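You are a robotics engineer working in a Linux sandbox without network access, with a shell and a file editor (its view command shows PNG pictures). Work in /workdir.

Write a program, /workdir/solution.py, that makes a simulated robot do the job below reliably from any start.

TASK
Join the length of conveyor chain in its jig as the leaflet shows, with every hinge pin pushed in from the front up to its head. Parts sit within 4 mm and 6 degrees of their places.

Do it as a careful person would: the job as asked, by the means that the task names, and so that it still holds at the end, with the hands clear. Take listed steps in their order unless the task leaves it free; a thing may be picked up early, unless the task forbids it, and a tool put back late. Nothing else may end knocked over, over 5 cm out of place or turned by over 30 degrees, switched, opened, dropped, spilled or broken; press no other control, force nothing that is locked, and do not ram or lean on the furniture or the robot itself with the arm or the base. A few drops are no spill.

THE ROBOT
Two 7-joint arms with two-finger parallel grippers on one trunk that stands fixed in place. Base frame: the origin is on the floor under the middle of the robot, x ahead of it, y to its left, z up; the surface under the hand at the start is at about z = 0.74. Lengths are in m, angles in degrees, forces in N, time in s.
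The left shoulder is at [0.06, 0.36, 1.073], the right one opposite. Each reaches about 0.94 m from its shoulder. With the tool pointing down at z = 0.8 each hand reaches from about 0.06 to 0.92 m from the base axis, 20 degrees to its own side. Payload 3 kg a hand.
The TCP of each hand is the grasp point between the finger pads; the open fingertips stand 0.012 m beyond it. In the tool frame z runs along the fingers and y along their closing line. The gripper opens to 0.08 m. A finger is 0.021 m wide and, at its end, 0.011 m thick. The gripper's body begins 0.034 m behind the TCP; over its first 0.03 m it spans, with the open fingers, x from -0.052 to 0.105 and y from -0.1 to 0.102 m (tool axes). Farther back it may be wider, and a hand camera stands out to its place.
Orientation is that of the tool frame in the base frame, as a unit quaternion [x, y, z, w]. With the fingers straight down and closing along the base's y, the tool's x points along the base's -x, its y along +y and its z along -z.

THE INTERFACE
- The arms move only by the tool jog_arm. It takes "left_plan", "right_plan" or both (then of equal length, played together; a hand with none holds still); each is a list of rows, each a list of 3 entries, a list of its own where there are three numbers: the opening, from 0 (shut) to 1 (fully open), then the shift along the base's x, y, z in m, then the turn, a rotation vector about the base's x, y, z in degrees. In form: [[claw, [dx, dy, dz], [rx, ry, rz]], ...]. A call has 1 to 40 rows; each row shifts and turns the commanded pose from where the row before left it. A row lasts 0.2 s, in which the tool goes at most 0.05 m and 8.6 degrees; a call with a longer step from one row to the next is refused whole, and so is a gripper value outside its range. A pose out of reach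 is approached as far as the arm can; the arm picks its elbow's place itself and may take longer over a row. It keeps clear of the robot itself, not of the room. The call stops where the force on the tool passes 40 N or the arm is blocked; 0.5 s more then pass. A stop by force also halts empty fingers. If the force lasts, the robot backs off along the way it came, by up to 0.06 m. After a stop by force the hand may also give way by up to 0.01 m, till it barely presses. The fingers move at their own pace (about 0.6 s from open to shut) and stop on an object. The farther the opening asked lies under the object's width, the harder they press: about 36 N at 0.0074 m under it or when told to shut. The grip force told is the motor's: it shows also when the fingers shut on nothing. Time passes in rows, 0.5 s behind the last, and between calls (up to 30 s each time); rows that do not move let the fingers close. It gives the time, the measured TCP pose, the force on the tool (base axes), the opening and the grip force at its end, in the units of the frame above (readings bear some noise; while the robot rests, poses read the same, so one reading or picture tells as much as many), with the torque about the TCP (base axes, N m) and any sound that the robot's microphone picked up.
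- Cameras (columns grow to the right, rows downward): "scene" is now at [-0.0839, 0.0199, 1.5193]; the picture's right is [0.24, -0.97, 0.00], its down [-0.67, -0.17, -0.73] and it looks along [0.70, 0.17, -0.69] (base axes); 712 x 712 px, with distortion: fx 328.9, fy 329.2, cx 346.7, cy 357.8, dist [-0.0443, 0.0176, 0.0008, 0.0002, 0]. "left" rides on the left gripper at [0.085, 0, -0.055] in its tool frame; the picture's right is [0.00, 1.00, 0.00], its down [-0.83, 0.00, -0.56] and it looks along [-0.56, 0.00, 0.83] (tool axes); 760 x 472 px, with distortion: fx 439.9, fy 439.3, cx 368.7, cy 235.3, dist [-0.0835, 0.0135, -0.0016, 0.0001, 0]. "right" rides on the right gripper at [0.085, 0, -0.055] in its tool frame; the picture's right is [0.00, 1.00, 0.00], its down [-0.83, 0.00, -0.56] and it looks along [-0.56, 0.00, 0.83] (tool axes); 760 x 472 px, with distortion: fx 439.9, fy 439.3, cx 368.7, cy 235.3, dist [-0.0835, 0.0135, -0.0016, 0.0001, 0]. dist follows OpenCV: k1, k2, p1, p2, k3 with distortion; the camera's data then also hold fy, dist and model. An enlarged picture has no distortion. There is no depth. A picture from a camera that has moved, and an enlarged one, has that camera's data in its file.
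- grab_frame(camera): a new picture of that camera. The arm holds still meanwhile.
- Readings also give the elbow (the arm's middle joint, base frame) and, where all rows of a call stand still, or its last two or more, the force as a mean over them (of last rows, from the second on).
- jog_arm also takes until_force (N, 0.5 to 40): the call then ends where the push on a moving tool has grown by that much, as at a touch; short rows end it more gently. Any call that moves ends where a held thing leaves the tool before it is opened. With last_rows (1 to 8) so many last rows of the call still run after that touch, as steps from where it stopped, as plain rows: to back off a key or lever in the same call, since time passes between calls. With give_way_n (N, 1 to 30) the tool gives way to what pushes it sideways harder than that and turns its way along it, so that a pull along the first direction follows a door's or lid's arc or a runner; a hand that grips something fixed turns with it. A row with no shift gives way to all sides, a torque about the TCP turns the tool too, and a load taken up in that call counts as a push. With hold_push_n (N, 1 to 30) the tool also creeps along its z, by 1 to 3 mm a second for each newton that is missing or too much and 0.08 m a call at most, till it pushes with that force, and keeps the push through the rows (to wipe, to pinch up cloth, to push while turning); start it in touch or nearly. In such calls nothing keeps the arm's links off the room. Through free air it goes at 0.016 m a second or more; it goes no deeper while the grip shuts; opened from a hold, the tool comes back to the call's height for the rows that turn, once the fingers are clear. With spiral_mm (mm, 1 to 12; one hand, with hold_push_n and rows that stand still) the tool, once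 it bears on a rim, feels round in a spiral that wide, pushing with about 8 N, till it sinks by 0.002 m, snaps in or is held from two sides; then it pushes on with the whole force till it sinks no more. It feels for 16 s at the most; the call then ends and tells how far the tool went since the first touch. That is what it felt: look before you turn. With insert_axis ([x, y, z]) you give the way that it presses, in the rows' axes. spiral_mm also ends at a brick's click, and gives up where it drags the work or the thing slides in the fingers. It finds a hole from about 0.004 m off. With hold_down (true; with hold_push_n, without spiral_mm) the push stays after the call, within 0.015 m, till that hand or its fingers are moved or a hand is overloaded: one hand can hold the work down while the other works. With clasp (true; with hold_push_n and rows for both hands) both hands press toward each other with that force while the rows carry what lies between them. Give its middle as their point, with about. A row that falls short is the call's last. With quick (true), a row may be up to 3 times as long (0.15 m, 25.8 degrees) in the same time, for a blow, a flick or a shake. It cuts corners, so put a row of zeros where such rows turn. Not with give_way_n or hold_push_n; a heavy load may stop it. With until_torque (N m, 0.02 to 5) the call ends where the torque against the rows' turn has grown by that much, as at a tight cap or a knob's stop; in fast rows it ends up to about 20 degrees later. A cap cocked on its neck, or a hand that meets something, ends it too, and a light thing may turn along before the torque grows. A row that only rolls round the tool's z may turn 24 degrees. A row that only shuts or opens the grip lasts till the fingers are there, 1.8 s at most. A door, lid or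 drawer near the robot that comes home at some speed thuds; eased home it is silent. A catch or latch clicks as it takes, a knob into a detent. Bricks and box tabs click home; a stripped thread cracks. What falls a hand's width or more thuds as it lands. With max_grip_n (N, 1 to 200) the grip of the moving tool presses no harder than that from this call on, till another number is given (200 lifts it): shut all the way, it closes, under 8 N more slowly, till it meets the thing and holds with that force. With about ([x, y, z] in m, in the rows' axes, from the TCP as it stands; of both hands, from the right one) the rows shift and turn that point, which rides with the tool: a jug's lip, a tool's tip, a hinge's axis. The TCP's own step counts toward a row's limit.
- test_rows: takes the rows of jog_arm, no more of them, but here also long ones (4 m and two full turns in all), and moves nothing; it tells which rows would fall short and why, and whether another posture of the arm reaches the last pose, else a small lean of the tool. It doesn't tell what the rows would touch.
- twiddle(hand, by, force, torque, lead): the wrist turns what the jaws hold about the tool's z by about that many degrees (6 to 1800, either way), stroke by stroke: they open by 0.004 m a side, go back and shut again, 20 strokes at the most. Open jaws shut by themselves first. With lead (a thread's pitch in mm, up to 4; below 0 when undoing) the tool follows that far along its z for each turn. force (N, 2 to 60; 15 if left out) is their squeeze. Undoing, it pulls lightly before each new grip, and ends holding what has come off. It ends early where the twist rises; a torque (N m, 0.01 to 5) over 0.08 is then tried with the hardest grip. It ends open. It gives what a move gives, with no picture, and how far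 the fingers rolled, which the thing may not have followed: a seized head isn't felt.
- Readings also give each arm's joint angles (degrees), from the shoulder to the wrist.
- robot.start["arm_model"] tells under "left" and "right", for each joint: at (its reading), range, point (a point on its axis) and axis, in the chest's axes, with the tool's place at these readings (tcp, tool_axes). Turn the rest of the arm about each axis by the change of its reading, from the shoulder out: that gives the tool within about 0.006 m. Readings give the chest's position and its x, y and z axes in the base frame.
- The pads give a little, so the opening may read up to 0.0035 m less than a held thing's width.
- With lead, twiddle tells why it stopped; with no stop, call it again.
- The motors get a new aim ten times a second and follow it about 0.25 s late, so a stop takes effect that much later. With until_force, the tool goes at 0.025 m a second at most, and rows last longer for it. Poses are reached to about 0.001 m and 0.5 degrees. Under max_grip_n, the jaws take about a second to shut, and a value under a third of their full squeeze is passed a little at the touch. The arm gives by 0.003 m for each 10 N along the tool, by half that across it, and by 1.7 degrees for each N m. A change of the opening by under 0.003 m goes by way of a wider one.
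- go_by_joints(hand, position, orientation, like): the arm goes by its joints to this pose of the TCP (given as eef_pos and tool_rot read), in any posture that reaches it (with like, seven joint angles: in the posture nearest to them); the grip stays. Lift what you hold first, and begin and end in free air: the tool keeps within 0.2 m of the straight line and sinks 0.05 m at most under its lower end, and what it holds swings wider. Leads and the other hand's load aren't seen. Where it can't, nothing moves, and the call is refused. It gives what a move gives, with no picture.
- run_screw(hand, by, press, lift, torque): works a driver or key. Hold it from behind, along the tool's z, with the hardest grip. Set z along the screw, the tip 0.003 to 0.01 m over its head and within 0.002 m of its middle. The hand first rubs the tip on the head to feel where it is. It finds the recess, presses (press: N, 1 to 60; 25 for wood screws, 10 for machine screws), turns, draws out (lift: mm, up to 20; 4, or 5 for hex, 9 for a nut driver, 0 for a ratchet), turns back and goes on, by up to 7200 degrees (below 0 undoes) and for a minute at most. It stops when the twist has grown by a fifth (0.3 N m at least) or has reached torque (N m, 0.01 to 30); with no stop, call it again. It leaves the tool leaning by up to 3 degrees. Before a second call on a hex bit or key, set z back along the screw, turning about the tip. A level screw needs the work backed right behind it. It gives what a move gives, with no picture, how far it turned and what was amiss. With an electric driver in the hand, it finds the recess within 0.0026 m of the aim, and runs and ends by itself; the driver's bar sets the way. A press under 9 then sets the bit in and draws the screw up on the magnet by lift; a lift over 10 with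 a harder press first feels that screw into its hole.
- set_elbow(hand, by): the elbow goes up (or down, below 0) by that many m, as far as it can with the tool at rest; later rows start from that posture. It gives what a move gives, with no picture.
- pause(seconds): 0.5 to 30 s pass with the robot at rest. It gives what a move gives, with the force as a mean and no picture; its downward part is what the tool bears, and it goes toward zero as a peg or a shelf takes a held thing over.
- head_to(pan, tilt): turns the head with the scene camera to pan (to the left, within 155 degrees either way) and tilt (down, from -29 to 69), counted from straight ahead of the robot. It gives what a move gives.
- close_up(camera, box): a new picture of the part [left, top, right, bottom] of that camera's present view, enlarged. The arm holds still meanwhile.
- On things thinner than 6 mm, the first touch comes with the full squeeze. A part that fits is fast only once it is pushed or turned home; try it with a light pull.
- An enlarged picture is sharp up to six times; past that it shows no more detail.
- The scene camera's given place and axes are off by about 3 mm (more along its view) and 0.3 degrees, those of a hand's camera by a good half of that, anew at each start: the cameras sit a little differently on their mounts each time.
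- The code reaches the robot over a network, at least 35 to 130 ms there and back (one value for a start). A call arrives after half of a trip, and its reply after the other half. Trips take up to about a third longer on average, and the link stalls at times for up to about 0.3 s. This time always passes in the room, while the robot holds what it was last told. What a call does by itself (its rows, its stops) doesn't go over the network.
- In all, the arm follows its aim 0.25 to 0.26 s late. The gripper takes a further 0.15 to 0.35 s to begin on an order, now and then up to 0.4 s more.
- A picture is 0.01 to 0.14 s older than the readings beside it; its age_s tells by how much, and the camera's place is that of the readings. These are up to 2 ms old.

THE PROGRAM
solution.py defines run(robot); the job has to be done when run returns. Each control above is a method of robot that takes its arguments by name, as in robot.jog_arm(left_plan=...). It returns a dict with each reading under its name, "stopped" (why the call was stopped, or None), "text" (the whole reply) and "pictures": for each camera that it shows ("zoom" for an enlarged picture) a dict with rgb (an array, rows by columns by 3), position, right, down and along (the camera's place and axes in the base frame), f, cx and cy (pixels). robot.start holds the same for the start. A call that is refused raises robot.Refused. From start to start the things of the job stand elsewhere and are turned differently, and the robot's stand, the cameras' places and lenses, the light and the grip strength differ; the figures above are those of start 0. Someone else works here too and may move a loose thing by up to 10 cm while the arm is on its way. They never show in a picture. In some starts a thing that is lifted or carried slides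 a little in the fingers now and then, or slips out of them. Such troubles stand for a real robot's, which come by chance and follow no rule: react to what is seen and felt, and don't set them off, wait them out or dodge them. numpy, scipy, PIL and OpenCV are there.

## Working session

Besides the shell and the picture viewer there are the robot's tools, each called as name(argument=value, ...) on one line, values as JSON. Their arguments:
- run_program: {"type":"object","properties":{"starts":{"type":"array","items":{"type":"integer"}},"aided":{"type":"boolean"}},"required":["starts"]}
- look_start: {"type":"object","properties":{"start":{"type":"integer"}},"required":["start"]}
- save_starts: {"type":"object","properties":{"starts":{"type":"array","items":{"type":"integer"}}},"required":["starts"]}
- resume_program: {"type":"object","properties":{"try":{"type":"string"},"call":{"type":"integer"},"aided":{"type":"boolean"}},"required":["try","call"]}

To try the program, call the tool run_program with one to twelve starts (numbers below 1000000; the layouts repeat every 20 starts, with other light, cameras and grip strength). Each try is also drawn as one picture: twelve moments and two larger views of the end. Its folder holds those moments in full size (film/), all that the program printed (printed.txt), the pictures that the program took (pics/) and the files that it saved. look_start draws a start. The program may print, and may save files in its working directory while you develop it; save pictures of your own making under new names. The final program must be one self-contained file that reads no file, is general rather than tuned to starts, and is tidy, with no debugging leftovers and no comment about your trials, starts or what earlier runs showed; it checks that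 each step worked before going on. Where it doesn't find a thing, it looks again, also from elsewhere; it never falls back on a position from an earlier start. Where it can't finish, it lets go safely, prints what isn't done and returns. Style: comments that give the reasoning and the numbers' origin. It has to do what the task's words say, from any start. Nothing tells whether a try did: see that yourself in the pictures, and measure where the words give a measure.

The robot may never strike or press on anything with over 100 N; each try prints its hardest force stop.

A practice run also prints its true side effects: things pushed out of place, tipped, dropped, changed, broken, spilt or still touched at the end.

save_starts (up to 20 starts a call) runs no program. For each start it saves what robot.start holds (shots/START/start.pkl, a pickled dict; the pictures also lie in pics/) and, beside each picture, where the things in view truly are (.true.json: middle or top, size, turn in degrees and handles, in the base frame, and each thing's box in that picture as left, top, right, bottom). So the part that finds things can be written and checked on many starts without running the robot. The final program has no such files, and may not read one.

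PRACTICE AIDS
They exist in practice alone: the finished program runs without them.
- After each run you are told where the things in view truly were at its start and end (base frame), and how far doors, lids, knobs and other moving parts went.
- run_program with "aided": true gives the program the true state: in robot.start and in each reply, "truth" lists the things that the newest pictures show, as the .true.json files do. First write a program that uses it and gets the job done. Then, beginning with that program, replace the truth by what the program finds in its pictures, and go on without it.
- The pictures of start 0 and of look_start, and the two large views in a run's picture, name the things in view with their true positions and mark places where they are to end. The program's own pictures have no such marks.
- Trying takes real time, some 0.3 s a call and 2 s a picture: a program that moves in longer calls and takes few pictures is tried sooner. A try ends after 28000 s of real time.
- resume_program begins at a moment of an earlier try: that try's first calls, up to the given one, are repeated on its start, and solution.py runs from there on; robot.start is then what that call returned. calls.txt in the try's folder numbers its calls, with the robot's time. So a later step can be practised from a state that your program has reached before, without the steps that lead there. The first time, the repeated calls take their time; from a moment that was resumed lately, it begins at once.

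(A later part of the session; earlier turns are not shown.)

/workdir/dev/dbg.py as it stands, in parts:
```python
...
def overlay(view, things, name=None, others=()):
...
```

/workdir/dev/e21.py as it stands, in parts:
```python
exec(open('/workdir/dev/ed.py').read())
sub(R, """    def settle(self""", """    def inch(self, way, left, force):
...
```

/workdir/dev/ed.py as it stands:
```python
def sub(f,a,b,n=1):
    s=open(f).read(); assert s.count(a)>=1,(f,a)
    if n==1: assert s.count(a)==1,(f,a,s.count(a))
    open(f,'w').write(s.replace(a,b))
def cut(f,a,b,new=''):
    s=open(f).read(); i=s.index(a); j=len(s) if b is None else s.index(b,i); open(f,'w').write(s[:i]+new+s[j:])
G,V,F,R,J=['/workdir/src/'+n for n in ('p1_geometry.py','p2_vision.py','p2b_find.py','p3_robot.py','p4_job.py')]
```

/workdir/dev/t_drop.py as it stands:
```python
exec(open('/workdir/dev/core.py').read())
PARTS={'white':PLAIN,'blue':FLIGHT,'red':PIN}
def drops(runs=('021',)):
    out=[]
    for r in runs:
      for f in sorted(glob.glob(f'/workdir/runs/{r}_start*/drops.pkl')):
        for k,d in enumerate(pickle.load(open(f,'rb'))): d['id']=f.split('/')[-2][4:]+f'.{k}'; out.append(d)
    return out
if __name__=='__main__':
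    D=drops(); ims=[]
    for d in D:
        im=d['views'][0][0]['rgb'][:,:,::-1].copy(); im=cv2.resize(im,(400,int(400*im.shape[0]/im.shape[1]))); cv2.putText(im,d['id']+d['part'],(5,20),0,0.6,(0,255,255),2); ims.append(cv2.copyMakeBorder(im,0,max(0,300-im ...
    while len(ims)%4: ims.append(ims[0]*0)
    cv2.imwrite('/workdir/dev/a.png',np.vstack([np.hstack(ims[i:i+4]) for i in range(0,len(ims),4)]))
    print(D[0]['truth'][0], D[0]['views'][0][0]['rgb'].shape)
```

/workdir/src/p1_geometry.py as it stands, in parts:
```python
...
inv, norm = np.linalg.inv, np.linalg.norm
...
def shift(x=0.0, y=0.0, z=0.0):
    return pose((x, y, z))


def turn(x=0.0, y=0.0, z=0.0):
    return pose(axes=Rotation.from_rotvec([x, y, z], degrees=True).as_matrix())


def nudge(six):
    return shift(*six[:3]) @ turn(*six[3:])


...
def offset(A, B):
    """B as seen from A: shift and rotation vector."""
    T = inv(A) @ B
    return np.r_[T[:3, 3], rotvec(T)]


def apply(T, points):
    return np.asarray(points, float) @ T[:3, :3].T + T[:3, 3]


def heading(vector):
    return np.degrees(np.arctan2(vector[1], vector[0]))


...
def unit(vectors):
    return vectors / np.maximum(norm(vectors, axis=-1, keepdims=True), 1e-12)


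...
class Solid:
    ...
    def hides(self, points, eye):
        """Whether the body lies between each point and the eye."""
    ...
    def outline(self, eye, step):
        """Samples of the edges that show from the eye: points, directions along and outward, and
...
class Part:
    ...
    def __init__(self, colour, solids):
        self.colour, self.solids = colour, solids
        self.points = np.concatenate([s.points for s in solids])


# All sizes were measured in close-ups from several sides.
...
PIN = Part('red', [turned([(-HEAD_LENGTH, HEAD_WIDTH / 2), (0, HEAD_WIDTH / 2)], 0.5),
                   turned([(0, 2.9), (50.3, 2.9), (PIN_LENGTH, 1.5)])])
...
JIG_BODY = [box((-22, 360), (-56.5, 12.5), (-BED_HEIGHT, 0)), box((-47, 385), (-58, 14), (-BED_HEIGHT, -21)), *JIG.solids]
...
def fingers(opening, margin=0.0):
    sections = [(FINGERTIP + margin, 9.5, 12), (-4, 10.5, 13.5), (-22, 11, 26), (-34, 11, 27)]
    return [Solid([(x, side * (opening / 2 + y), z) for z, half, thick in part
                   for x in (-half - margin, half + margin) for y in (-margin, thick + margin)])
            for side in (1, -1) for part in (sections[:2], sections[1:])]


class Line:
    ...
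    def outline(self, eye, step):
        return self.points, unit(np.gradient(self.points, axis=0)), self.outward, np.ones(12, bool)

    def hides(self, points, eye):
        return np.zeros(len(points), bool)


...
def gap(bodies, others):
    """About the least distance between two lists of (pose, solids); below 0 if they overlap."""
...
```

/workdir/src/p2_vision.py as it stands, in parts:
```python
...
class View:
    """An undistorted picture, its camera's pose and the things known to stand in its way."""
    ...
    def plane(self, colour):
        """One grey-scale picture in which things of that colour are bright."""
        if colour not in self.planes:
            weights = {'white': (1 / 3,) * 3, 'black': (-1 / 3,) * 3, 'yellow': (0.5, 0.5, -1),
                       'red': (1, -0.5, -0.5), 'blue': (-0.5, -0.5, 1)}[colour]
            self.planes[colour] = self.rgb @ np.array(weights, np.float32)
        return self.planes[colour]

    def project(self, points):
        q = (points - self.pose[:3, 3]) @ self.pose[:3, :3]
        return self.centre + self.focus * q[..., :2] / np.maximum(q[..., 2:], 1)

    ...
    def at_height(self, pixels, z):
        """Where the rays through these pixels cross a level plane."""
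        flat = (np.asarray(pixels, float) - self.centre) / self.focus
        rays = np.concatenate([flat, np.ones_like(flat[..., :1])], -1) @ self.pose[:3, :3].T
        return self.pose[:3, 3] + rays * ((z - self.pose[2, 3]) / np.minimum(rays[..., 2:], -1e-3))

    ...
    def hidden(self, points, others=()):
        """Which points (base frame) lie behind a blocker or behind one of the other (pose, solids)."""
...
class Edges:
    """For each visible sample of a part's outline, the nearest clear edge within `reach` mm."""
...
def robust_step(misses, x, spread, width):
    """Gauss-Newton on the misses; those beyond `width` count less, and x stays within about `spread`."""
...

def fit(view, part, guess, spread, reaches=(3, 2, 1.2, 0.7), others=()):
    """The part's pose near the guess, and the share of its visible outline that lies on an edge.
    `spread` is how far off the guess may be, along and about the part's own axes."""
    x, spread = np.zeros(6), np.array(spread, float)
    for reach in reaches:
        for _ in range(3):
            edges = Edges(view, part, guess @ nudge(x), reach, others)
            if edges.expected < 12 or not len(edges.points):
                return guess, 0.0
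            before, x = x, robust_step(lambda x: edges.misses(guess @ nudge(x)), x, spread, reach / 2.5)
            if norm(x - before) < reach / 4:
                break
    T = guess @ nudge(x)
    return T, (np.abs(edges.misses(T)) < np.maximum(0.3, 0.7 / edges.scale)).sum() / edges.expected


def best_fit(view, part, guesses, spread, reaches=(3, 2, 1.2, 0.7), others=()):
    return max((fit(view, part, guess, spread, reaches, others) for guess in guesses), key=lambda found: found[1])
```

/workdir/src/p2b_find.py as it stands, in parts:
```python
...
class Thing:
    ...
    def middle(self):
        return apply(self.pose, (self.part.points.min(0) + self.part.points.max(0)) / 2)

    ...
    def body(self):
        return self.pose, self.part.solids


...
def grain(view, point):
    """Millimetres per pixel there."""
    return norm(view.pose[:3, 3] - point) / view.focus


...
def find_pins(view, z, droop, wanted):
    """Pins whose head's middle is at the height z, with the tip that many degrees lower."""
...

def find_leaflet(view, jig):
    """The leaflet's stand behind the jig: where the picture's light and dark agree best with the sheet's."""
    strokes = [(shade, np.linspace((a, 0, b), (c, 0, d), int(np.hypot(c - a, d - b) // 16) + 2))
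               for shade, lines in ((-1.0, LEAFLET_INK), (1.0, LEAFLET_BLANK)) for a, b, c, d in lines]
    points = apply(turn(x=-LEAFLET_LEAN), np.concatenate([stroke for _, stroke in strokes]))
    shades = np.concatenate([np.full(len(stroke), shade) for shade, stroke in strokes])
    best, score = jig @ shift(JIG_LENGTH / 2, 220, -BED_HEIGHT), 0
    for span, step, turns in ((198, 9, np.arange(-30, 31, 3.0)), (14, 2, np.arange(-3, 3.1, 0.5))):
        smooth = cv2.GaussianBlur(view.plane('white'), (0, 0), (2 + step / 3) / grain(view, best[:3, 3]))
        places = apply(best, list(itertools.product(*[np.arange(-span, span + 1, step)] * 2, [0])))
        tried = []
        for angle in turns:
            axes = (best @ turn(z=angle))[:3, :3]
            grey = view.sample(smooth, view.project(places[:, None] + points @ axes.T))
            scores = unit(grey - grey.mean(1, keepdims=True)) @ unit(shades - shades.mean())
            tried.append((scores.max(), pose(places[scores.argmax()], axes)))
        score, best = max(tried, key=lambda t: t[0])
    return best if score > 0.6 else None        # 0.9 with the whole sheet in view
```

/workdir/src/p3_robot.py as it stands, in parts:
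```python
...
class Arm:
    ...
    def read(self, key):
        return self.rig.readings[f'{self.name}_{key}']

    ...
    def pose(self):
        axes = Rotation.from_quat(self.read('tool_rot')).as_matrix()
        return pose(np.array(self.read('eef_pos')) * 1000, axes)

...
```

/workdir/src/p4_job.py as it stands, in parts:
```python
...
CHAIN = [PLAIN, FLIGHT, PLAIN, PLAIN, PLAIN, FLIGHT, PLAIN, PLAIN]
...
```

```bash
cd /workdir && cat > dev/e22.py <<'EOF'
exec(open('/workdir/dev/ed.py').read())
sub(F, """def find_leaflet(view, jig):""", '''def new_edges(view, colour, known, scale):
    """For six directions, how clear an edge runs within a pixel of each pixel of the picture shrunk by `scale`.
    The outlines of the known (pose, solids) are left out."""
    image = view.plane(colour)
    gx, gy = (cv2.Sobel(cv2.GaussianBlur(image, (0, 0), 0.3 / scale), cv2.CV_32F, *d) / 8 / scale for d in ((1, 0), (0, 1)))
    free = np.ones(image.shape, np.uint8)
    for T, solids in known:
        points = apply(T, np.concatenate([solid.outline(apply(inv(T), view.pose[:3, 3]), 1.0)[0] for solid in solids]))
        for pixel in view.project(points[~view.hidden(points + unit(view.pose[:3, 3] - points) * 2, known)]):
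            cv2.circle(free, pixel.round().astype(int).tolist(), int(1.2 / scale), 0, -1)
    maps = []
    for angle in np.radians(np.arange(0, 180, 30)):
        across, along = gx * np.cos(angle) + gy * np.sin(angle), gy * np.cos(angle) - gx * np.sin(angle)
        clear = np.clip((np.abs(across) - 1.5 * np.abs(along) - 1.5) / 5, 0, 1) * free
        wide = cv2.dilate(clear, np.ones((int(2 / scale) | 1,) * 2, np.uint8))
        maps.append(cv2.resize(wide, None, fx=scale, fy=scale, interpolation=cv2.INTER_AREA))
    return maps


def find_tumbled(view, part, heights, known):
    """A part that lies anyhow, its middle about at one of these heights. Its outline as seen from 80 sides, each
    at 36 turns, is slid over the picture, and the best matches are fitted."""
    middle = (part.points.min(0) + part.points.max(0)) / 2
    scale = grain(view, view.at_height(view.centre, heights[0])) / 2        # to 2 mm a pixel
    maps = [np.pad((m * 3).round().astype(np.uint8), 30) for m in new_edges(view, part.colour, known, scale)]
    rows, columns = np.array(maps[0].shape) - 60
    guesses = []
    for k, z in itertools.product(range(80), heights):
        distance = norm(view.at_height(view.centre, z) - view.pose[:3, 3])
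        side = shift(z=distance) @ turn(x=np.degrees(np.arccos(1 - (k + 0.5) / 40))) @ turn(z=137.5 * k) @ shift(*-middle)
        points, along, outward, _ = map(np.concatenate, zip(*[s.outline(inv(side)[:3, 3], 4.0) for s in part.solids]))
        shown = ~np.any([s.hides(points + 0.7 * outward, inv(side)[:3, 3]) for s in part.solids], axis=0)
        some = np.flatnonzero(shown)[np.linspace(0, shown.sum() - 1, 64).astype(int)]
        starts, ends = (q[:, :2] @ [1, 1j] / q[:, 2] for q in (apply(side, points[some]), apply(side, (points + along)[some])))
        for angle in range(0, 360, 10):
            spots = starts * np.exp(1j * np.radians(angle)) * view.focus * scale + (30.5 + 30.5j)
            bins = np.round((np.angle(ends - starts, deg=True) + angle + 90) / 30).astype(int) % 6
            votes = np.zeros((rows, columns), np.uint8)
            for b, x, y in zip(bins, spots.real.astype(int), spots.imag.astype(int)):
                votes += maps[b][y:y + rows, x:x + columns]
            pixel = (np.array(np.unravel_index(votes.argmax(), votes.shape))[::-1] + 0.5) / scale
            guesses.append(((votes.max() / 192 - 0.3) * shown.sum() ** 0.5, pixel, turn(z=angle) @ side))
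    found = []
    for _, pixel, T in sorted(guesses, key=lambda guess: -guess[0])[:40]:
        ray = unit(np.r_[(pixel - view.centre) / view.focus, 1])
        T = view.pose @ turn(*np.degrees(np.arccos(ray[2])) * unit(np.cross([0, 0, 1], ray))) @ T
        spread = (15, 15, 15, 15, 0.01 if part is PIN else 15, 15)
        T, match = fit(view, part, T, spread, (4, 2.5, 1.5, 0.8))
        found.append(((match - 0.3) * Edges(view, part, T, 1).expected ** 0.5, Thing(part, T, match)))
    return sorted(found, key=lambda f: -f[0])


def find_leaflet(view, jig):''')
EOF
python3 dev/e22.py; cat > dev/t_tumb.py <<'EOF'
exec(open('/workdir/dev/t_drop.py').read().split("if __name__")[0])
import time
NAME={'white':'plain link','blue':'flight link','red':'hinge pin'}
D=drops(); ims=[]
sel=sys.argv[1:]
for d in D:
    if sel and d['id'][5:] not in sel: continue
    for vi in (0,1):
        p,cam,tool,w=d['views'][vi]; v=View(p,cam,[(tool,fingers(w,1.5))]); part=PARTS[d['part']]
        known=[(d['jig'],JIG_BODY)]+[(d['jig']@T,q.solids) for T,q in zip(d['chain'],CHAIN)]+[(T,PARTS[c].solids) for c,T in d['loose']]
        t0=time.time(); F=find_tumbled(v,part,(d['table']+15,d['table']+48),known); dt=time.time()-t0
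        s,t=F[0]
        tr=min((q for q in d['truth'] if q['name']==NAME[d['part']]),key=lambda q:norm(np.array(q['centre'])*1000-t.middle))
        ax=t.pose[:3,1] if part is PIN else t.pose[:3,2]
        print(d['id'],vi,d['part'],f'{dt:.0f}s score {s:.1f} match {t.match:.2f} err',(t.middle-np.array(tr['centre'])*1000).round(),'tilt',round(np.degrees(np.arccos(ax[2]))),tr['tilt'],'yaw',round(heading(t.pose[:,0])),tr['yaw'],'next',[round(float(f[0]),1) for f in F[1:] if norm(offset(f[1].pose,t.pose))>12][:2],flush=True)
        if vi==0:
            im=overlay(v,[(part,t.pose)]); ims.append(cv2.resize(im,(532,331)))
while len(ims)%3: ims.append(ims[0]*0)
cv2.imwrite('/workdir/dev/a.png',np.vstack([np.hstack(ims[i:i+3]) for i in range(0,len(ims),3)]))
EOF
python3 dev/t_tumb.py 3.0 3.1 3.2 3.3 3.4 3.6 9.0 9.1 9.2
```

```text
start3.0 0 white 6s score 10.0 match 0.86 err [ 1. -0.  2.] tilt 2 0 yaw -110 -110.0 next [7.8, 7.8]
start3.0 1 white 6s score 9.3 match 0.75 err [ 0. -0. -2.] tilt 5 0 yaw -110 -110.0 next [8.1, 7.7]
start3.1 0 white 6s score 8.4 match 0.71 err [ 1. -0.  2.] tilt 1 0 yaw -110 -110.0 next [6.2, 6.1]
start3.1 1 white 5s score 9.0 match 0.76 err [1. 1. 1.] tilt 1 0 yaw -110 -110.0 next [7.7, 6.6]/workdir/dev/t_tumb.py:15: RuntimeWarning: invalid value encountered in arccos
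  print(d['id'],vi,d['part'],f'{dt:.0f}s score {s:.1f} match {t.match:.2f} err',(t.middle-np.array(tr['centre'])*1000).round(),'tilt',round(np.degrees(np.arccos(ax[2]))),tr['tilt'],'yaw',round(heading(t.pose[:,0])),tr['yaw'],'next',[round(float(f[0]),1) for f in F[1:] if norm(offset(f[1].pose,t.pose))>12][:2],flush=True)
Traceback (most recent call last):
  File "/workdir/dev/t_tumb.py", line 15, in <module>
    print(d['id'],vi,d['part'],f'{dt:.0f}s score {s:.1f} match {t.match:.2f} err',(t.middle-np.array(tr['centre'])*1000).round(),'tilt',round(np.degrees(np.arccos(ax[2]))),tr['tilt'],'yaw',round(heading(t.pose[:,0])),tr['yaw'],'next',[round(float(f[0]),1) for f in F[1:] if norm(offset(f[1].pose,t.pose))>12][:2],flush=True)
                                                                                                                                        ~~~~~^^^^^^^^^^^^^^^^^^^^^^^^^^^^^^
ValueError: cannot convert float NaN to integer
```

```bash
cd /workdir && python3 - <<'EOF'
exec(open('/workdir/dev/ed.py').read())
T='/workdir/dev/t_tumb.py'
sub(T,"np.arccos(ax[2])","np.arccos(np.clip(ax[2],-1,1))")
sub(T,"for c,T in d['loose']]","for c,T in d['loose']]+earlier.get(d['id'][:6],[])")
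sub(T,"sel=sys.argv[1:]","sel=sys.argv[1:]; earlier={}")
sub(T,"        if vi==0:","        if vi==1: earlier.setdefault(d['id'][:6],[]).append(t.body)\n        if vi==0:")
EOF
python3 dev/t_tumb.py 3.0 3.1 3.2 3.3 3.4 3.6 9.0 9.1 9.2
```

```text
start3.0 0 white 6s score 10.0 match 0.86 err [ 1. -0.  2.] tilt 2 0 yaw -110 -110.0 next [7.8, 7.8]
start3.0 1 white 6s score 9.3 match 0.75 err [ 0. -0. -2.] tilt 5 0 yaw -110 -110.0 next [8.1, 7.7]
start3.1 0 white 5s score 9.4 match 0.78 err [ 0. -0.  2.] tilt 0 0 yaw -21 -21.0 next [5.5, 5.3]
start3.1 1 white 5s score 7.9 match 0.68 err [ 0. -1. -3.] tilt 6 0 yaw -20 -21.0 next [6.2, 5.8]
start3.2 0 blue 6s score 8.6 match 0.73 err [1. 0. 1.] tilt 0 0 yaw -163 -163.0 next [8.0, 7.7]
start3.2 1 blue 6s score 9.2 match 0.76 err [0. 0. 1.] tilt 1 0 yaw -163 -163.0 next [8.5, 8.4]
start3.3 0 white 6s score 6.0 match 0.67 err [24. -2. -3.] tilt 83 0 yaw -91 -90.0 next [5.8, 4.7]
start3.3 1 white 6s score 8.9 match 0.80 err [ 2.  0. -1.] tilt 175 180 yaw 106 106.0 next [7.0, 6.5]
start3.4 0 red 5s score 4.2 match 0.70 err [ 1. 35. 70.] tilt 27 87 yaw 112 -114.0 next [3.9, 3.6]
start3.4 1 red 4s score 3.4 match 0.63 err [-32.   3. -20.] tilt 11 90 yaw -159 -90.0 next [2.8, 2.8]
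start3.6 0 red 5s score 6.6 match 0.91 err [ 1. -1. -3.] tilt 99 80 yaw -54 -10.0 next [6.5, 6.5]
start3.6 1 red 5s score 6.2 match 0.88 err [ 1. -1. -2.] tilt 103 87 yaw 119 -60.0 next [4.5, 4.5]
start9.0 0 white 6s score 7.0 match 0.68 err [ -8. -19.  17.] tilt 100 180 yaw -33 -117.0 next [6.6, 6.5]
start9.0 1 white 6s score 7.7 match 0.76 err [ 0.  1. -1.] tilt 175 180 yaw -117 -117.0 next [4.8, 4.8]
start9.1 0 white 6s score 10.6 match 0.86 err [1. 1. 1.] tilt 2 0 yaw -55 -55.0 next [8.4, 8.2]
start9.1 1 white 6s score 10.5 match 0.82 err [1. 1. 2.] tilt 0 0 yaw -55 -55.0 next [3.9, 3.0]
start9.2 0 white 6s score 10.0 match 0.85 err [-0.  0.  1.] tilt 0 0 yaw -78 -78.0 next [7.5, 7.2]
start9.2 1 white 6s score 10.2 match 0.79 err [-1.  0. -2.] tilt 5 0 yaw -78 -78.0 next [7.4, 7.1]
```

View /workdir/dev/a.png

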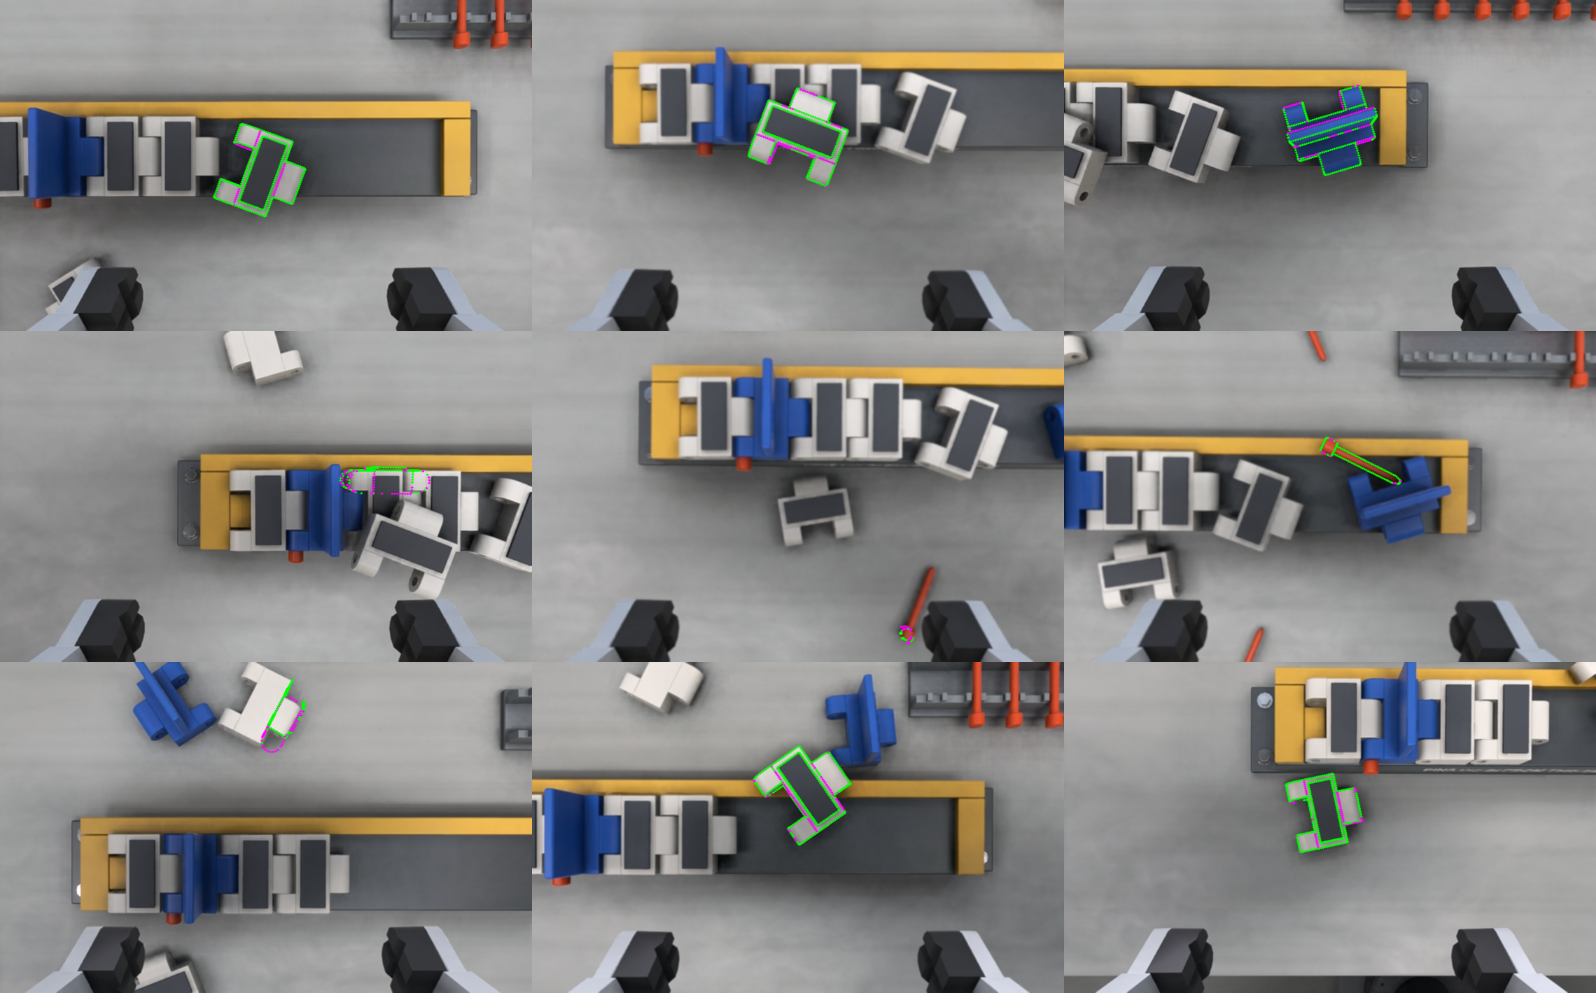

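```bash
cd /workdir && cat > dev/e23.py <<'EOF'
exec(open('/workdir/dev/ed.py').read())
cut(V, "def fit(view, part", "def best_fit(", '''def fit(view, part, guess, spread, reaches=(3, 2, 1.2, 0.7), others=()):
    """The part's pose near the guess in a view (or in a list of them), and the share of its visible outline that
    lies on an edge. `spread` is how far off the guess may be, along and about the part's own axes."""
    x, spread, views = np.zeros(6), np.array(spread, float), view if isinstance(view, list) else [view]

    def misses(x):
        return np.concatenate([e.misses(guess @ nudge(x)) for e in edges])

    for reach in reaches:
        for _ in range(3):
            edges = [Edges(view, part, guess @ nudge(x), reach, others) for view in views]
            if any(e.expected < 12 or not len(e.points) for e in edges):
                return guess, 0.0
            before, x = x, robust_step(misses, x, spread, reach / 2.5)
            if norm(x - before) < reach / 4:
                break
    close = np.abs(misses(x)) < np.maximum(0.3, 0.7 / np.concatenate([e.scale for e in edges]))
    return guess @ nudge(x), close.sum() / sum(e.expected for e in edges)


''')
cut(F, "def new_edges(", "def find_leaflet(", '''def new_edges(view, colour, known, scale):
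    """For six directions, how clear an edge (0 to 3) runs within a pixel of each pixel of the picture shrunk by
    `scale`. The outlines of the known (pose, solids) are left out."""
    image, eye = cv2.GaussianBlur(view.plane(colour), (0, 0), 0.3 / scale), view.pose[:3, 3]
    gx, gy = (cv2.Sobel(image, cv2.CV_32F, *order) / 8 / scale for order in ((1, 0), (0, 1)))
    free = np.ones(image.shape, np.uint8)
    for T, solids in known:
        points = apply(T, np.concatenate([solid.outline(apply(inv(T), eye), 1.0)[0] for solid in solids]))
        for pixel in view.project(points[~view.hidden(points + 2 * unit(eye - points), known)]):
            cv2.circle(free, pixel.clip(-99, 9999).round().astype(int).tolist(), int(1.2 / scale), 0, -1)
    maps = []
    for angle in np.radians(np.arange(0, 180, 30)):
        across, along = gx * np.cos(angle) + gy * np.sin(angle), gy * np.cos(angle) - gx * np.sin(angle)
        clear = np.clip(0.6 * np.abs(across) - 0.9 * np.abs(along) - 0.9, 0, 3) * free     # the table's grain stays at 0
        wide = cv2.dilate(clear, np.ones((int(2 / scale) | 1,) * 2, np.uint8))
        maps.append(cv2.resize(wide, None, fx=scale, fy=scale, interpolation=cv2.INTER_AREA).round().astype(np.uint8))
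    return maps


def merit(share, samples):
    """Clutter matches about 0.3 of any outline, and a short outline more easily than a long one."""
    return (share - 0.3) * samples ** 0.5


def guess_tumbled(view, part, heights, known):
    """Slides the part's outline, as seen from 80 sides and at 36 turns each, over the picture. Gives the best poses."""
    scale = grain(view, view.at_height(view.centre, heights[0])) / 2        # to 2 mm a pixel
    maps = [np.pad(edges, 40) for edges in new_edges(view, part.colour, known, scale)]
    rows, columns = np.array(maps[0].shape) - 80
    guesses = []
    for k, z in itertools.product(range(80), heights):      # the golden angle spreads the sides evenly
        side = turn(x=np.degrees(np.arccos(1 - (k + 0.5) / 40))) @ turn(z=137.5 * k) @ shift(*-part.middle)
        side = shift(z=view.pose[2, 3] - z) @ side
        eye = inv(side)[:3, 3]
        points, along, outward, _ = map(np.concatenate, zip(*[s.outline(eye, 4.0) for s in part.solids]))
        shown = np.flatnonzero(~np.any([s.hides(points + 0.7 * outward, eye) for s in part.solids], axis=0))
        some = shown[np.linspace(0, len(shown) - 1, 64).astype(int)]
        starts, ends = (q[:, :2] @ [1, 1j] / q[:, 2] for q in (apply(side, points[some]), apply(side, (points + along)[some])))
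        for angle in range(0, 360, 10):
            spots = starts * np.exp(1j * np.radians(angle)) * view.focus * scale + (40.5 + 40.5j)
            directions = np.round((np.angle(ends - starts, deg=True) + angle + 90) / 30).astype(int) % 6
            votes = np.zeros((rows, columns), np.uint8)
            for direction, x, y in zip(directions, spots.real.astype(int), spots.imag.astype(int)):
                votes += maps[direction][y:y + rows, x:x + columns]
            pixel = (np.array(np.unravel_index(votes.argmax(), votes.shape))[::-1] + 0.5) / scale
            ray = unit(np.r_[(pixel - view.centre) / view.focus, 1])
            toward = turn(*np.degrees(np.arccos(ray[2])) * unit(np.cross([0, 0, 1], ray)))
            guesses.append((merit(votes.max() / (3 * 64), len(shown)), view.pose @ toward @ turn(z=angle) @ side))
    return [T for _, T in sorted(guesses, key=lambda guess: -guess[0])[:25]]


def find_tumbled(views, part, table, known):
    """A part that has fallen and lies anyhow, on the table or on the known bodies. It has to show in all the views."""
    best, score = None, 0
    for view in views:
        for T in guess_tumbled(view, part, (table + 15, table + 48), known):
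            spread = (15, 15, 15, 15, 0.01 if part is PIN else 15, 15)
            T, match = fit(views, part, fit(view, part, T, spread, (4, 2))[0], spread, (4, 2, 1.2, 0.8))
            samples = min(Edges(view, part, T, 1).expected for view in views)
            if (match > 0.55 and samples > (60 if part is PIN else 150) and merit(match, samples) > score
                    and apply(T, part.points)[:, 2].min() > table - 4 and gap([(T, part.solids)], known) > -4):
                if part is PIN:     # it is round, so take it as lying with its x level
                    T = shift(*T[:3, 3]) @ turn(z=heading(T[:, 1]) - 90) @ turn(x=np.degrees(np.arcsin(T[2, 1])))
                best, score = Thing(part, T, match), merit(match, samples)
    return best


''')
sub(F, "return apply(self.pose, (self.part.points.min(0) + self.part.points.max(0)) / 2)", "return apply(self.pose, self.part.middle)")
sub(G, """        self.points = np.concatenate([s.points for s in solids])
""", """        self.points = np.concatenate([s.points for s in solids])
        self.middle = (self.points.min(0) + self.points.max(0)) / 2
""")
EOF
python3 dev/e23.py; cat > dev/t_tumb.py <<'EOF'
exec(open('/workdir/dev/t_drop.py').read().split("if __name__")[0])
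import time
NAME={'white':'plain link','blue':'flight link','red':'hinge pin'}
D=drops(); ims=[]
sel=sys.argv[1:]; earlier={}
for d in D:
    if sel and d['id'][5:] not in sel: continue
    V=[View(p,cam,[(tool,fingers(w,1.5))]) for p,cam,tool,w in d['views']][1:]; part=PARTS[d['part']]
    known=[(d['jig'],JIG_BODY)]+[(d['jig']@T,q.solids) for T,q in zip(d['chain'],CHAIN)]+[(T,PARTS[c].solids) for c,T in d['loose']]+earlier.get(d['id'][:6],[])
    for rep in range(2):
        t0=time.time(); t=find_tumbled(V,part,d['table'],known); dt=time.time()-t0
        if t is None: print(d['id'],rep,d['part'],'none'); break
        tr=min((q for q in d['truth'] if q['name']==NAME[d['part']]),key=lambda q:norm(np.array(q['centre'])*1000-t.middle))
        ax=t.pose[:3,1] if part is PIN else t.pose[:3,2]
        print(d['id'],rep,d['part'],f'{dt:.0f}s match {t.match:.2f} err',(t.middle-np.array(tr['centre'])*1000).round(),'tilt',round(np.degrees(np.arccos(np.clip(ax[2],-1,1)))),tr['tilt'],'yaw',round(heading(t.pose[:,0])),tr['yaw'],flush=True)
        earlier.setdefault(d['id'][:6],[]).append(t.body); known.append(t.body)
EOF
(python3 dev/t_tumb.py 3.0 3.1 3.2 3.3 3.4 3.5 3.6 > /tmp/a.txt &  python3 dev/t_tumb.py 9.0 9.1 9.2 9.3 9.4 9.5 > /tmp/b.txt; wait); cat /tmp/a.txt /tmp/b.txt
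```

```text
start3.0 0 white none
start3.1 0 white 17s match 0.70 err [ 1. -0. -0.] tilt 1 0 yaw -110 -110.0
start3.1 1 white 19s match 0.63 err [1. 0. 1.] tilt 0 0 yaw -21 -21.0
start3.2 0 blue 20s match 0.68 err [0. 0. 1.] tilt 1 0 yaw -163 -163.0
start3.2 1 blue none
start3.3 0 white 18s match 0.72 err [ 2.  0. -0.] tilt 177 180 yaw 106 106.0
start3.3 1 white none
start3.4 0 red none
start3.5 0 red none
start3.6 0 red none
start9.0 0 white 16s match 0.61 err [1. 1. 1.] tilt 177 180 yaw -117 -117.0
start9.0 1 white none
start9.1 0 white 18s match 0.75 err [1. 1. 0.] tilt 1 0 yaw -55 -55.0
start9.1 1 white none
start9.2 0 white 20s match 0.74 err [0. 1. 1.] tilt 0 0 yaw -78 -78.0
start9.2 1 white none
start9.3 0 red none
start9.4 0 red none
start9.5 0 red 12s match 0.61 err [2. 1. 2.] tilt 103 87 yaw 139 -39.0
start9.5 1 red none
```

```bash
cd /workdir && cat > dev/e24.py <<'EOF'
exec(open('/workdir/dev/ed.py').read())
cut(F, "    best, score = None, 0\n    for view in views:", "def find_leaflet(", '''    best, score, spread = None, 0, np.array([15, 15, 15, 15, 0.01 if part is PIN else 15, 15])
    for view in views:
        for T in guess_tumbled(view, part, (table + 15, table + 48), known):
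            T, match = fit(view, part, T, spread, (4, 2.5, 1.2))
            if match < 0.5:
                continue
            T = fit(views, part, T, spread, (6, 3, 1.5))[0]
            # The views disagree by about a millimetre, so each may set the part a little differently.
            match = min(fit(view, part, T, spread / 15, (1.5, 0.8))[1] for view in views)
            samples = min(Edges(view, part, T, 1).expected for view in views)
            if (match > 0.58 and samples > (60 if part is PIN else 150) and merit(match, samples) > score
                    and apply(T, part.points)[:, 2].min() > table - 4 and gap([(T, part.solids)], known) > -4):
                if part is PIN:     # it is round, so take it as lying with its x level
                    T = shift(*T[:3, 3]) @ turn(z=heading(T[:, 1]) - 90) @ turn(x=np.degrees(np.arcsin(T[2, 1])))
                best, score = Thing(part, T, match), merit(match, samples)
    return best


''')
EOF
python3 dev/e24.py; (python3 dev/t_tumb.py 3.0 3.1 3.2 3.3 3.4 3.5 3.6 > /tmp/a.txt &  python3 dev/t_tumb.py 9.0 9.1 9.2 9.3 9.4 9.5 > /tmp/b.txt; wait); cat /tmp/a.txt /tmp/b.txt
```

```text
start3.0 0 white none
start3.1 0 white 17s match 0.74 err [ 1. -0. -0.] tilt 1 0 yaw -110 -110.0
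start3.1 1 white 14s match 0.65 err [1. 0. 1.] tilt 0 0 yaw -21 -21.0
start3.2 0 blue 14s match 0.68 err [0. 0. 1.] tilt 1 0 yaw -163 -163.0
start3.2 1 blue none
start3.3 0 white 17s match 0.72 err [ 2.  0. -1.] tilt 177 180 yaw 106 106.0
start3.3 1 white none
start3.4 0 red none
start3.5 0 red none
start3.6 0 red none
start9.0 0 white 14s match 0.67 err [1. 1. 1.] tilt 177 180 yaw -117 -117.0
start9.0 1 white none
start9.1 0 white 14s match 0.77 err [1. 1. 0.] tilt 0 0 yaw -55 -55.0
start9.1 1 white none
start9.2 0 white 20s match 0.69 err [0. 1. 0.] tilt 0 0 yaw -78 -78.0
start9.2 1 white none
start9.3 0 red none
start9.4 0 red none
start9.5 0 red none
```

```bash
cd /workdir && cat > dev/t_tumb2.py <<'EOF'
exec(open('/workdir/dev/t_drop.py').read().split("if __name__")[0])
D=drops(); ims=[]
for d in D:
    if d['id'][5:] not in sys.argv[1:]: continue
    V=[View(p,cam,[(tool,fingers(w,1.5))]) for p,cam,tool,w in d['views']][1:]; part=PARTS[d['part']]
    known=[(d['jig'],JIG_BODY)]+[(d['jig']@T,q.solids) for T,q in zip(d['chain'],CHAIN)]+[(T,PARTS[c].solids) for c,T in d['loose']]
    spread=np.array([15, 15, 15, 15, 0.01 if part is PIN else 15, 15]); table=d['table']
    for view in V:
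        out=[]
        for T in guess_tumbled(view, part, (table + 15, table + 48), known):
            T, m0 = fit(view, part, T, spread, (4, 2.5, 1.2))
            T2 = fit(V, part, T, spread, (6, 3, 1.5))[0]
            ms=[fit(v, part, T2, spread / 15, (1.5, 0.8))[1] for v in V]
            out.append((min(ms),m0,T,T2,ms))
        for _,m0,T,T2,ms in sorted(out,key=lambda o:-o[1])[:2]:
            print(d['id'],round(m0,2),apply(T,part.middle).round(),apply(T2,part.middle).round(),np.round(ms,2),[Edges(v,part,T2,1).expected for v in V],round(apply(T2,part.points)[:,2].min()-table,1),round(gap([(T2,part.solids)],known),1))
        ims.append(cv2.resize(overlay(view,[(part,max(out,key=lambda o:o[1])[3])]),(400,249)))
while len(ims)%4: ims.append(ims[0]*0)
cv2.imwrite('/workdir/dev/a.png',np.vstack([np.hstack(ims[i:i+4]) for i in range(0,len(ims),4)]))
EOF
python3 dev/t_tumb2.py 3.0 3.6 9.3 9.5
```

```text
start3.0 0.76 [573. -39. 774.] [573. -39. 775.] [0.74 0.62] [295, 304] 23.9 -6.2
start3.0 0.76 [573. -40. 774.] [573. -39. 775.] [0.74 0.61] [295, 304] 23.9 -6.2
start3.0 0.74 [574. -40. 779.] [573. -39. 777.] [0.74 0.73] [427, 436] 26.0 -4.1
start3.0 0.71 [573. -39. 776.] [573. -39. 777.] [0.74 0.72] [427, 436] 25.9 -4.1
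start3.6 0.74 [729. -57. 808.] [729. -57. 808.] [0.75 0.  ] [106, 47] 36.6 87.0
start3.6 0.73 [728. -57. 809.] [728. -57. 809.] [0.74 0.  ] [104, 46] 37.8 86.5
start3.6 0.72 [624. -83. 764.] [622. -81. 752.] [0.38 0.23] [114, 108] -20.4 -7.2
start3.6 0.71 [713. -81. 823.] [713. -81. 823.] [0.   0.68] [114, 109] 53.7 72.1
start9.3 0.82 [438. 171. 755.] [435. 167. 753.] [0.42 0.82] [71, 114] -6.5 38.8
start9.3 0.81 [438. 171. 755.] [435. 167. 753.] [0.41 0.82] [71, 114] -6.4 38.8
start9.3 0.68 [455. 182. 795.] [451. 185. 781.] [0.43 0.39] [114, 109] 8.6 50.6
start9.3 0.68 [455. 182. 795.] [456. 181. 799.] [0.11 0.45] [86, 108] 27.1 45.1
start9.5 0.71 [610. 150. 791.] [610. 151. 790.] [0.65 0.07] [107, 106] 19.9 27.9
start9.5 0.7 [610. 151. 791.] [611. 151. 790.] [0.33 0.07] [112, 107] 19.6 28.0
start9.5 0.72 [577.  88. 848.] [577.  88. 848.] [0.   0.68] [114, 108] 83.3 36.3
start9.5 0.72 [470.  97. 849.] [470.  97. 849.] [0.   0.71] [59, 108] 82.4 38.0
```

View /workdir/dev/a.png

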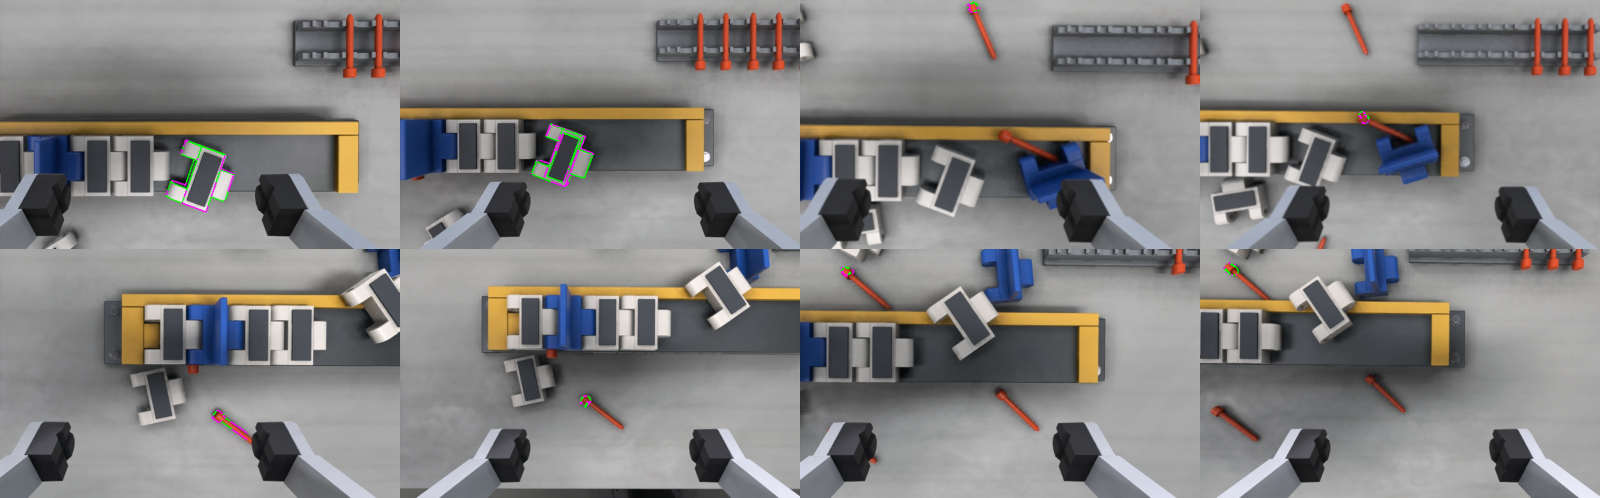

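```bash
cd /workdir && cat > dev/e25.py <<'EOF'
exec(open('/workdir/dev/ed.py').read())
cut(F, "def guess_tumbled(", "    scale = grain(view", '''def guess_tumbled(view, part, table, known):
    """Likely poses of a part that lies anyhow. A link's outline, as seen from 80 sides and at 36 turns each,
    is slid over the picture; a pin's colour gives it away, all but its height."""
    if part is PIN:
        return [t.pose for z in range(5, 60, 6) for t in find_pins(view, table + z, 0, lambda T: True)]
    heights = table + 15, table + 48
''')
cut(F, "    best, score, spread = None", "def find_leaflet(", '''    best, score, spread = None, 0, np.array([15, 15, 15, 15, 0.01 if part is PIN else 15, 15])
    for view in views:
        for T in guess_tumbled(view, part, table, known):
            T, match = fit(view, part, T, spread / (5 if part is PIN else 1), (4, 2.5, 1.2))
            if match < 0.45:
                continue
            T = fit(views, part, T, spread, (6, 3, 1.5))[0]
            # The views disagree by about a millimetre, so each may set the part a little differently.
            match = min(fit(view, part, T, spread / 15, (1.5, 0.8))[1] for view in views)
            samples = min(Edges(view, part, T, 1).expected for view in views)
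            if (match > 0.58 and samples > (60 if part is PIN else 150) and merit(match, samples) > score
                    and apply(T, part.points)[:, 2].min() > table - 6 and gap([(T, part.solids)], known) > -1 - 6 * (part is not PIN)):
                best, score = Thing(part, T, match), merit(match, samples)
    return best


''')
sub(F, "gap([(T, part.solids)], known) > -1 - 6 * (part is not PIN)):", "gap([(T, part.solids)], known) > -7):")
sub(F, "for T in guess_tumbled(view, part, table, known):\n", "for T in guess_tumbled(view, part, table, known):\n")
sub(F, "        return [t.pose for z in range(5, 60, 6) for t in find_pins(view, table + z, 0, lambda T: True)]", "        return [t.pose for z in range(5, 60, 6) for t in find_pins(view, table + z, 0, lambda T: True)\n                if gap([t.body], [body for body in known if body[1] is PIN.solids]) > 0]")
EOF
python3 dev/e25.py; (python3 dev/t_tumb.py 3.0 3.4 3.5 3.6 8.4 > /tmp/a.txt &  python3 dev/t_tumb.py 9.3 9.4 9.5 8.1 8.2 > /tmp/b.txt; wait); cat /tmp/a.txt /tmp/b.txt
```

```text
start3.0 0 white 17s match 0.73 err [ 0. -0. -1.] tilt 5 0 yaw -110 -110.0
start3.0 1 white none
start3.4 0 red none
start3.5 0 red 3s match 0.93 err [ 1. -0.  0.] tilt 93 87 yaw 114 -60.0
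start3.5 1 red 3s match 0.93 err [ 1. -0.  0.] tilt 93 87 yaw 114 -60.0
start3.6 0 red 5s match 0.87 err [ 1. -0.  1.] tilt 91 87 yaw 114 -60.0
start3.6 1 red 6s match 0.87 err [ 1. -0.  1.] tilt 91 87 yaw 114 -60.0
start8.4 0 red none
start8.1 0 white 17s match 0.80 err [ 0. -0.  0.] tilt 0 0 yaw -121 -121.0
start8.1 1 white none
start8.2 0 white 16s match 0.75 err [ 1. -0.  0.] tilt 0 0 yaw -78 -78.0
start8.2 1 white none
start9.3 0 red 2s match 0.89 err [-0.  1.  0.] tilt 95 87 yaw 142 -40.0
start9.3 1 red 2s match 0.86 err [-0.  1.  0.] tilt 95 87 yaw 142 -40.0
start9.4 0 red 3s match 0.90 err [1. 1. 0.] tilt 92 87 yaw 140 -39.0
start9.4 1 red 2s match 0.89 err [1. 1. 0.] tilt 92 87 yaw 140 -39.0
start9.5 0 red 3s match 0.84 err [0. 1. 1.] tilt 94 87 yaw 136 136.0
start9.5 1 red 3s match 0.74 err [ 1.  1. -0.] tilt 93 87 yaw 140 -39.0
```

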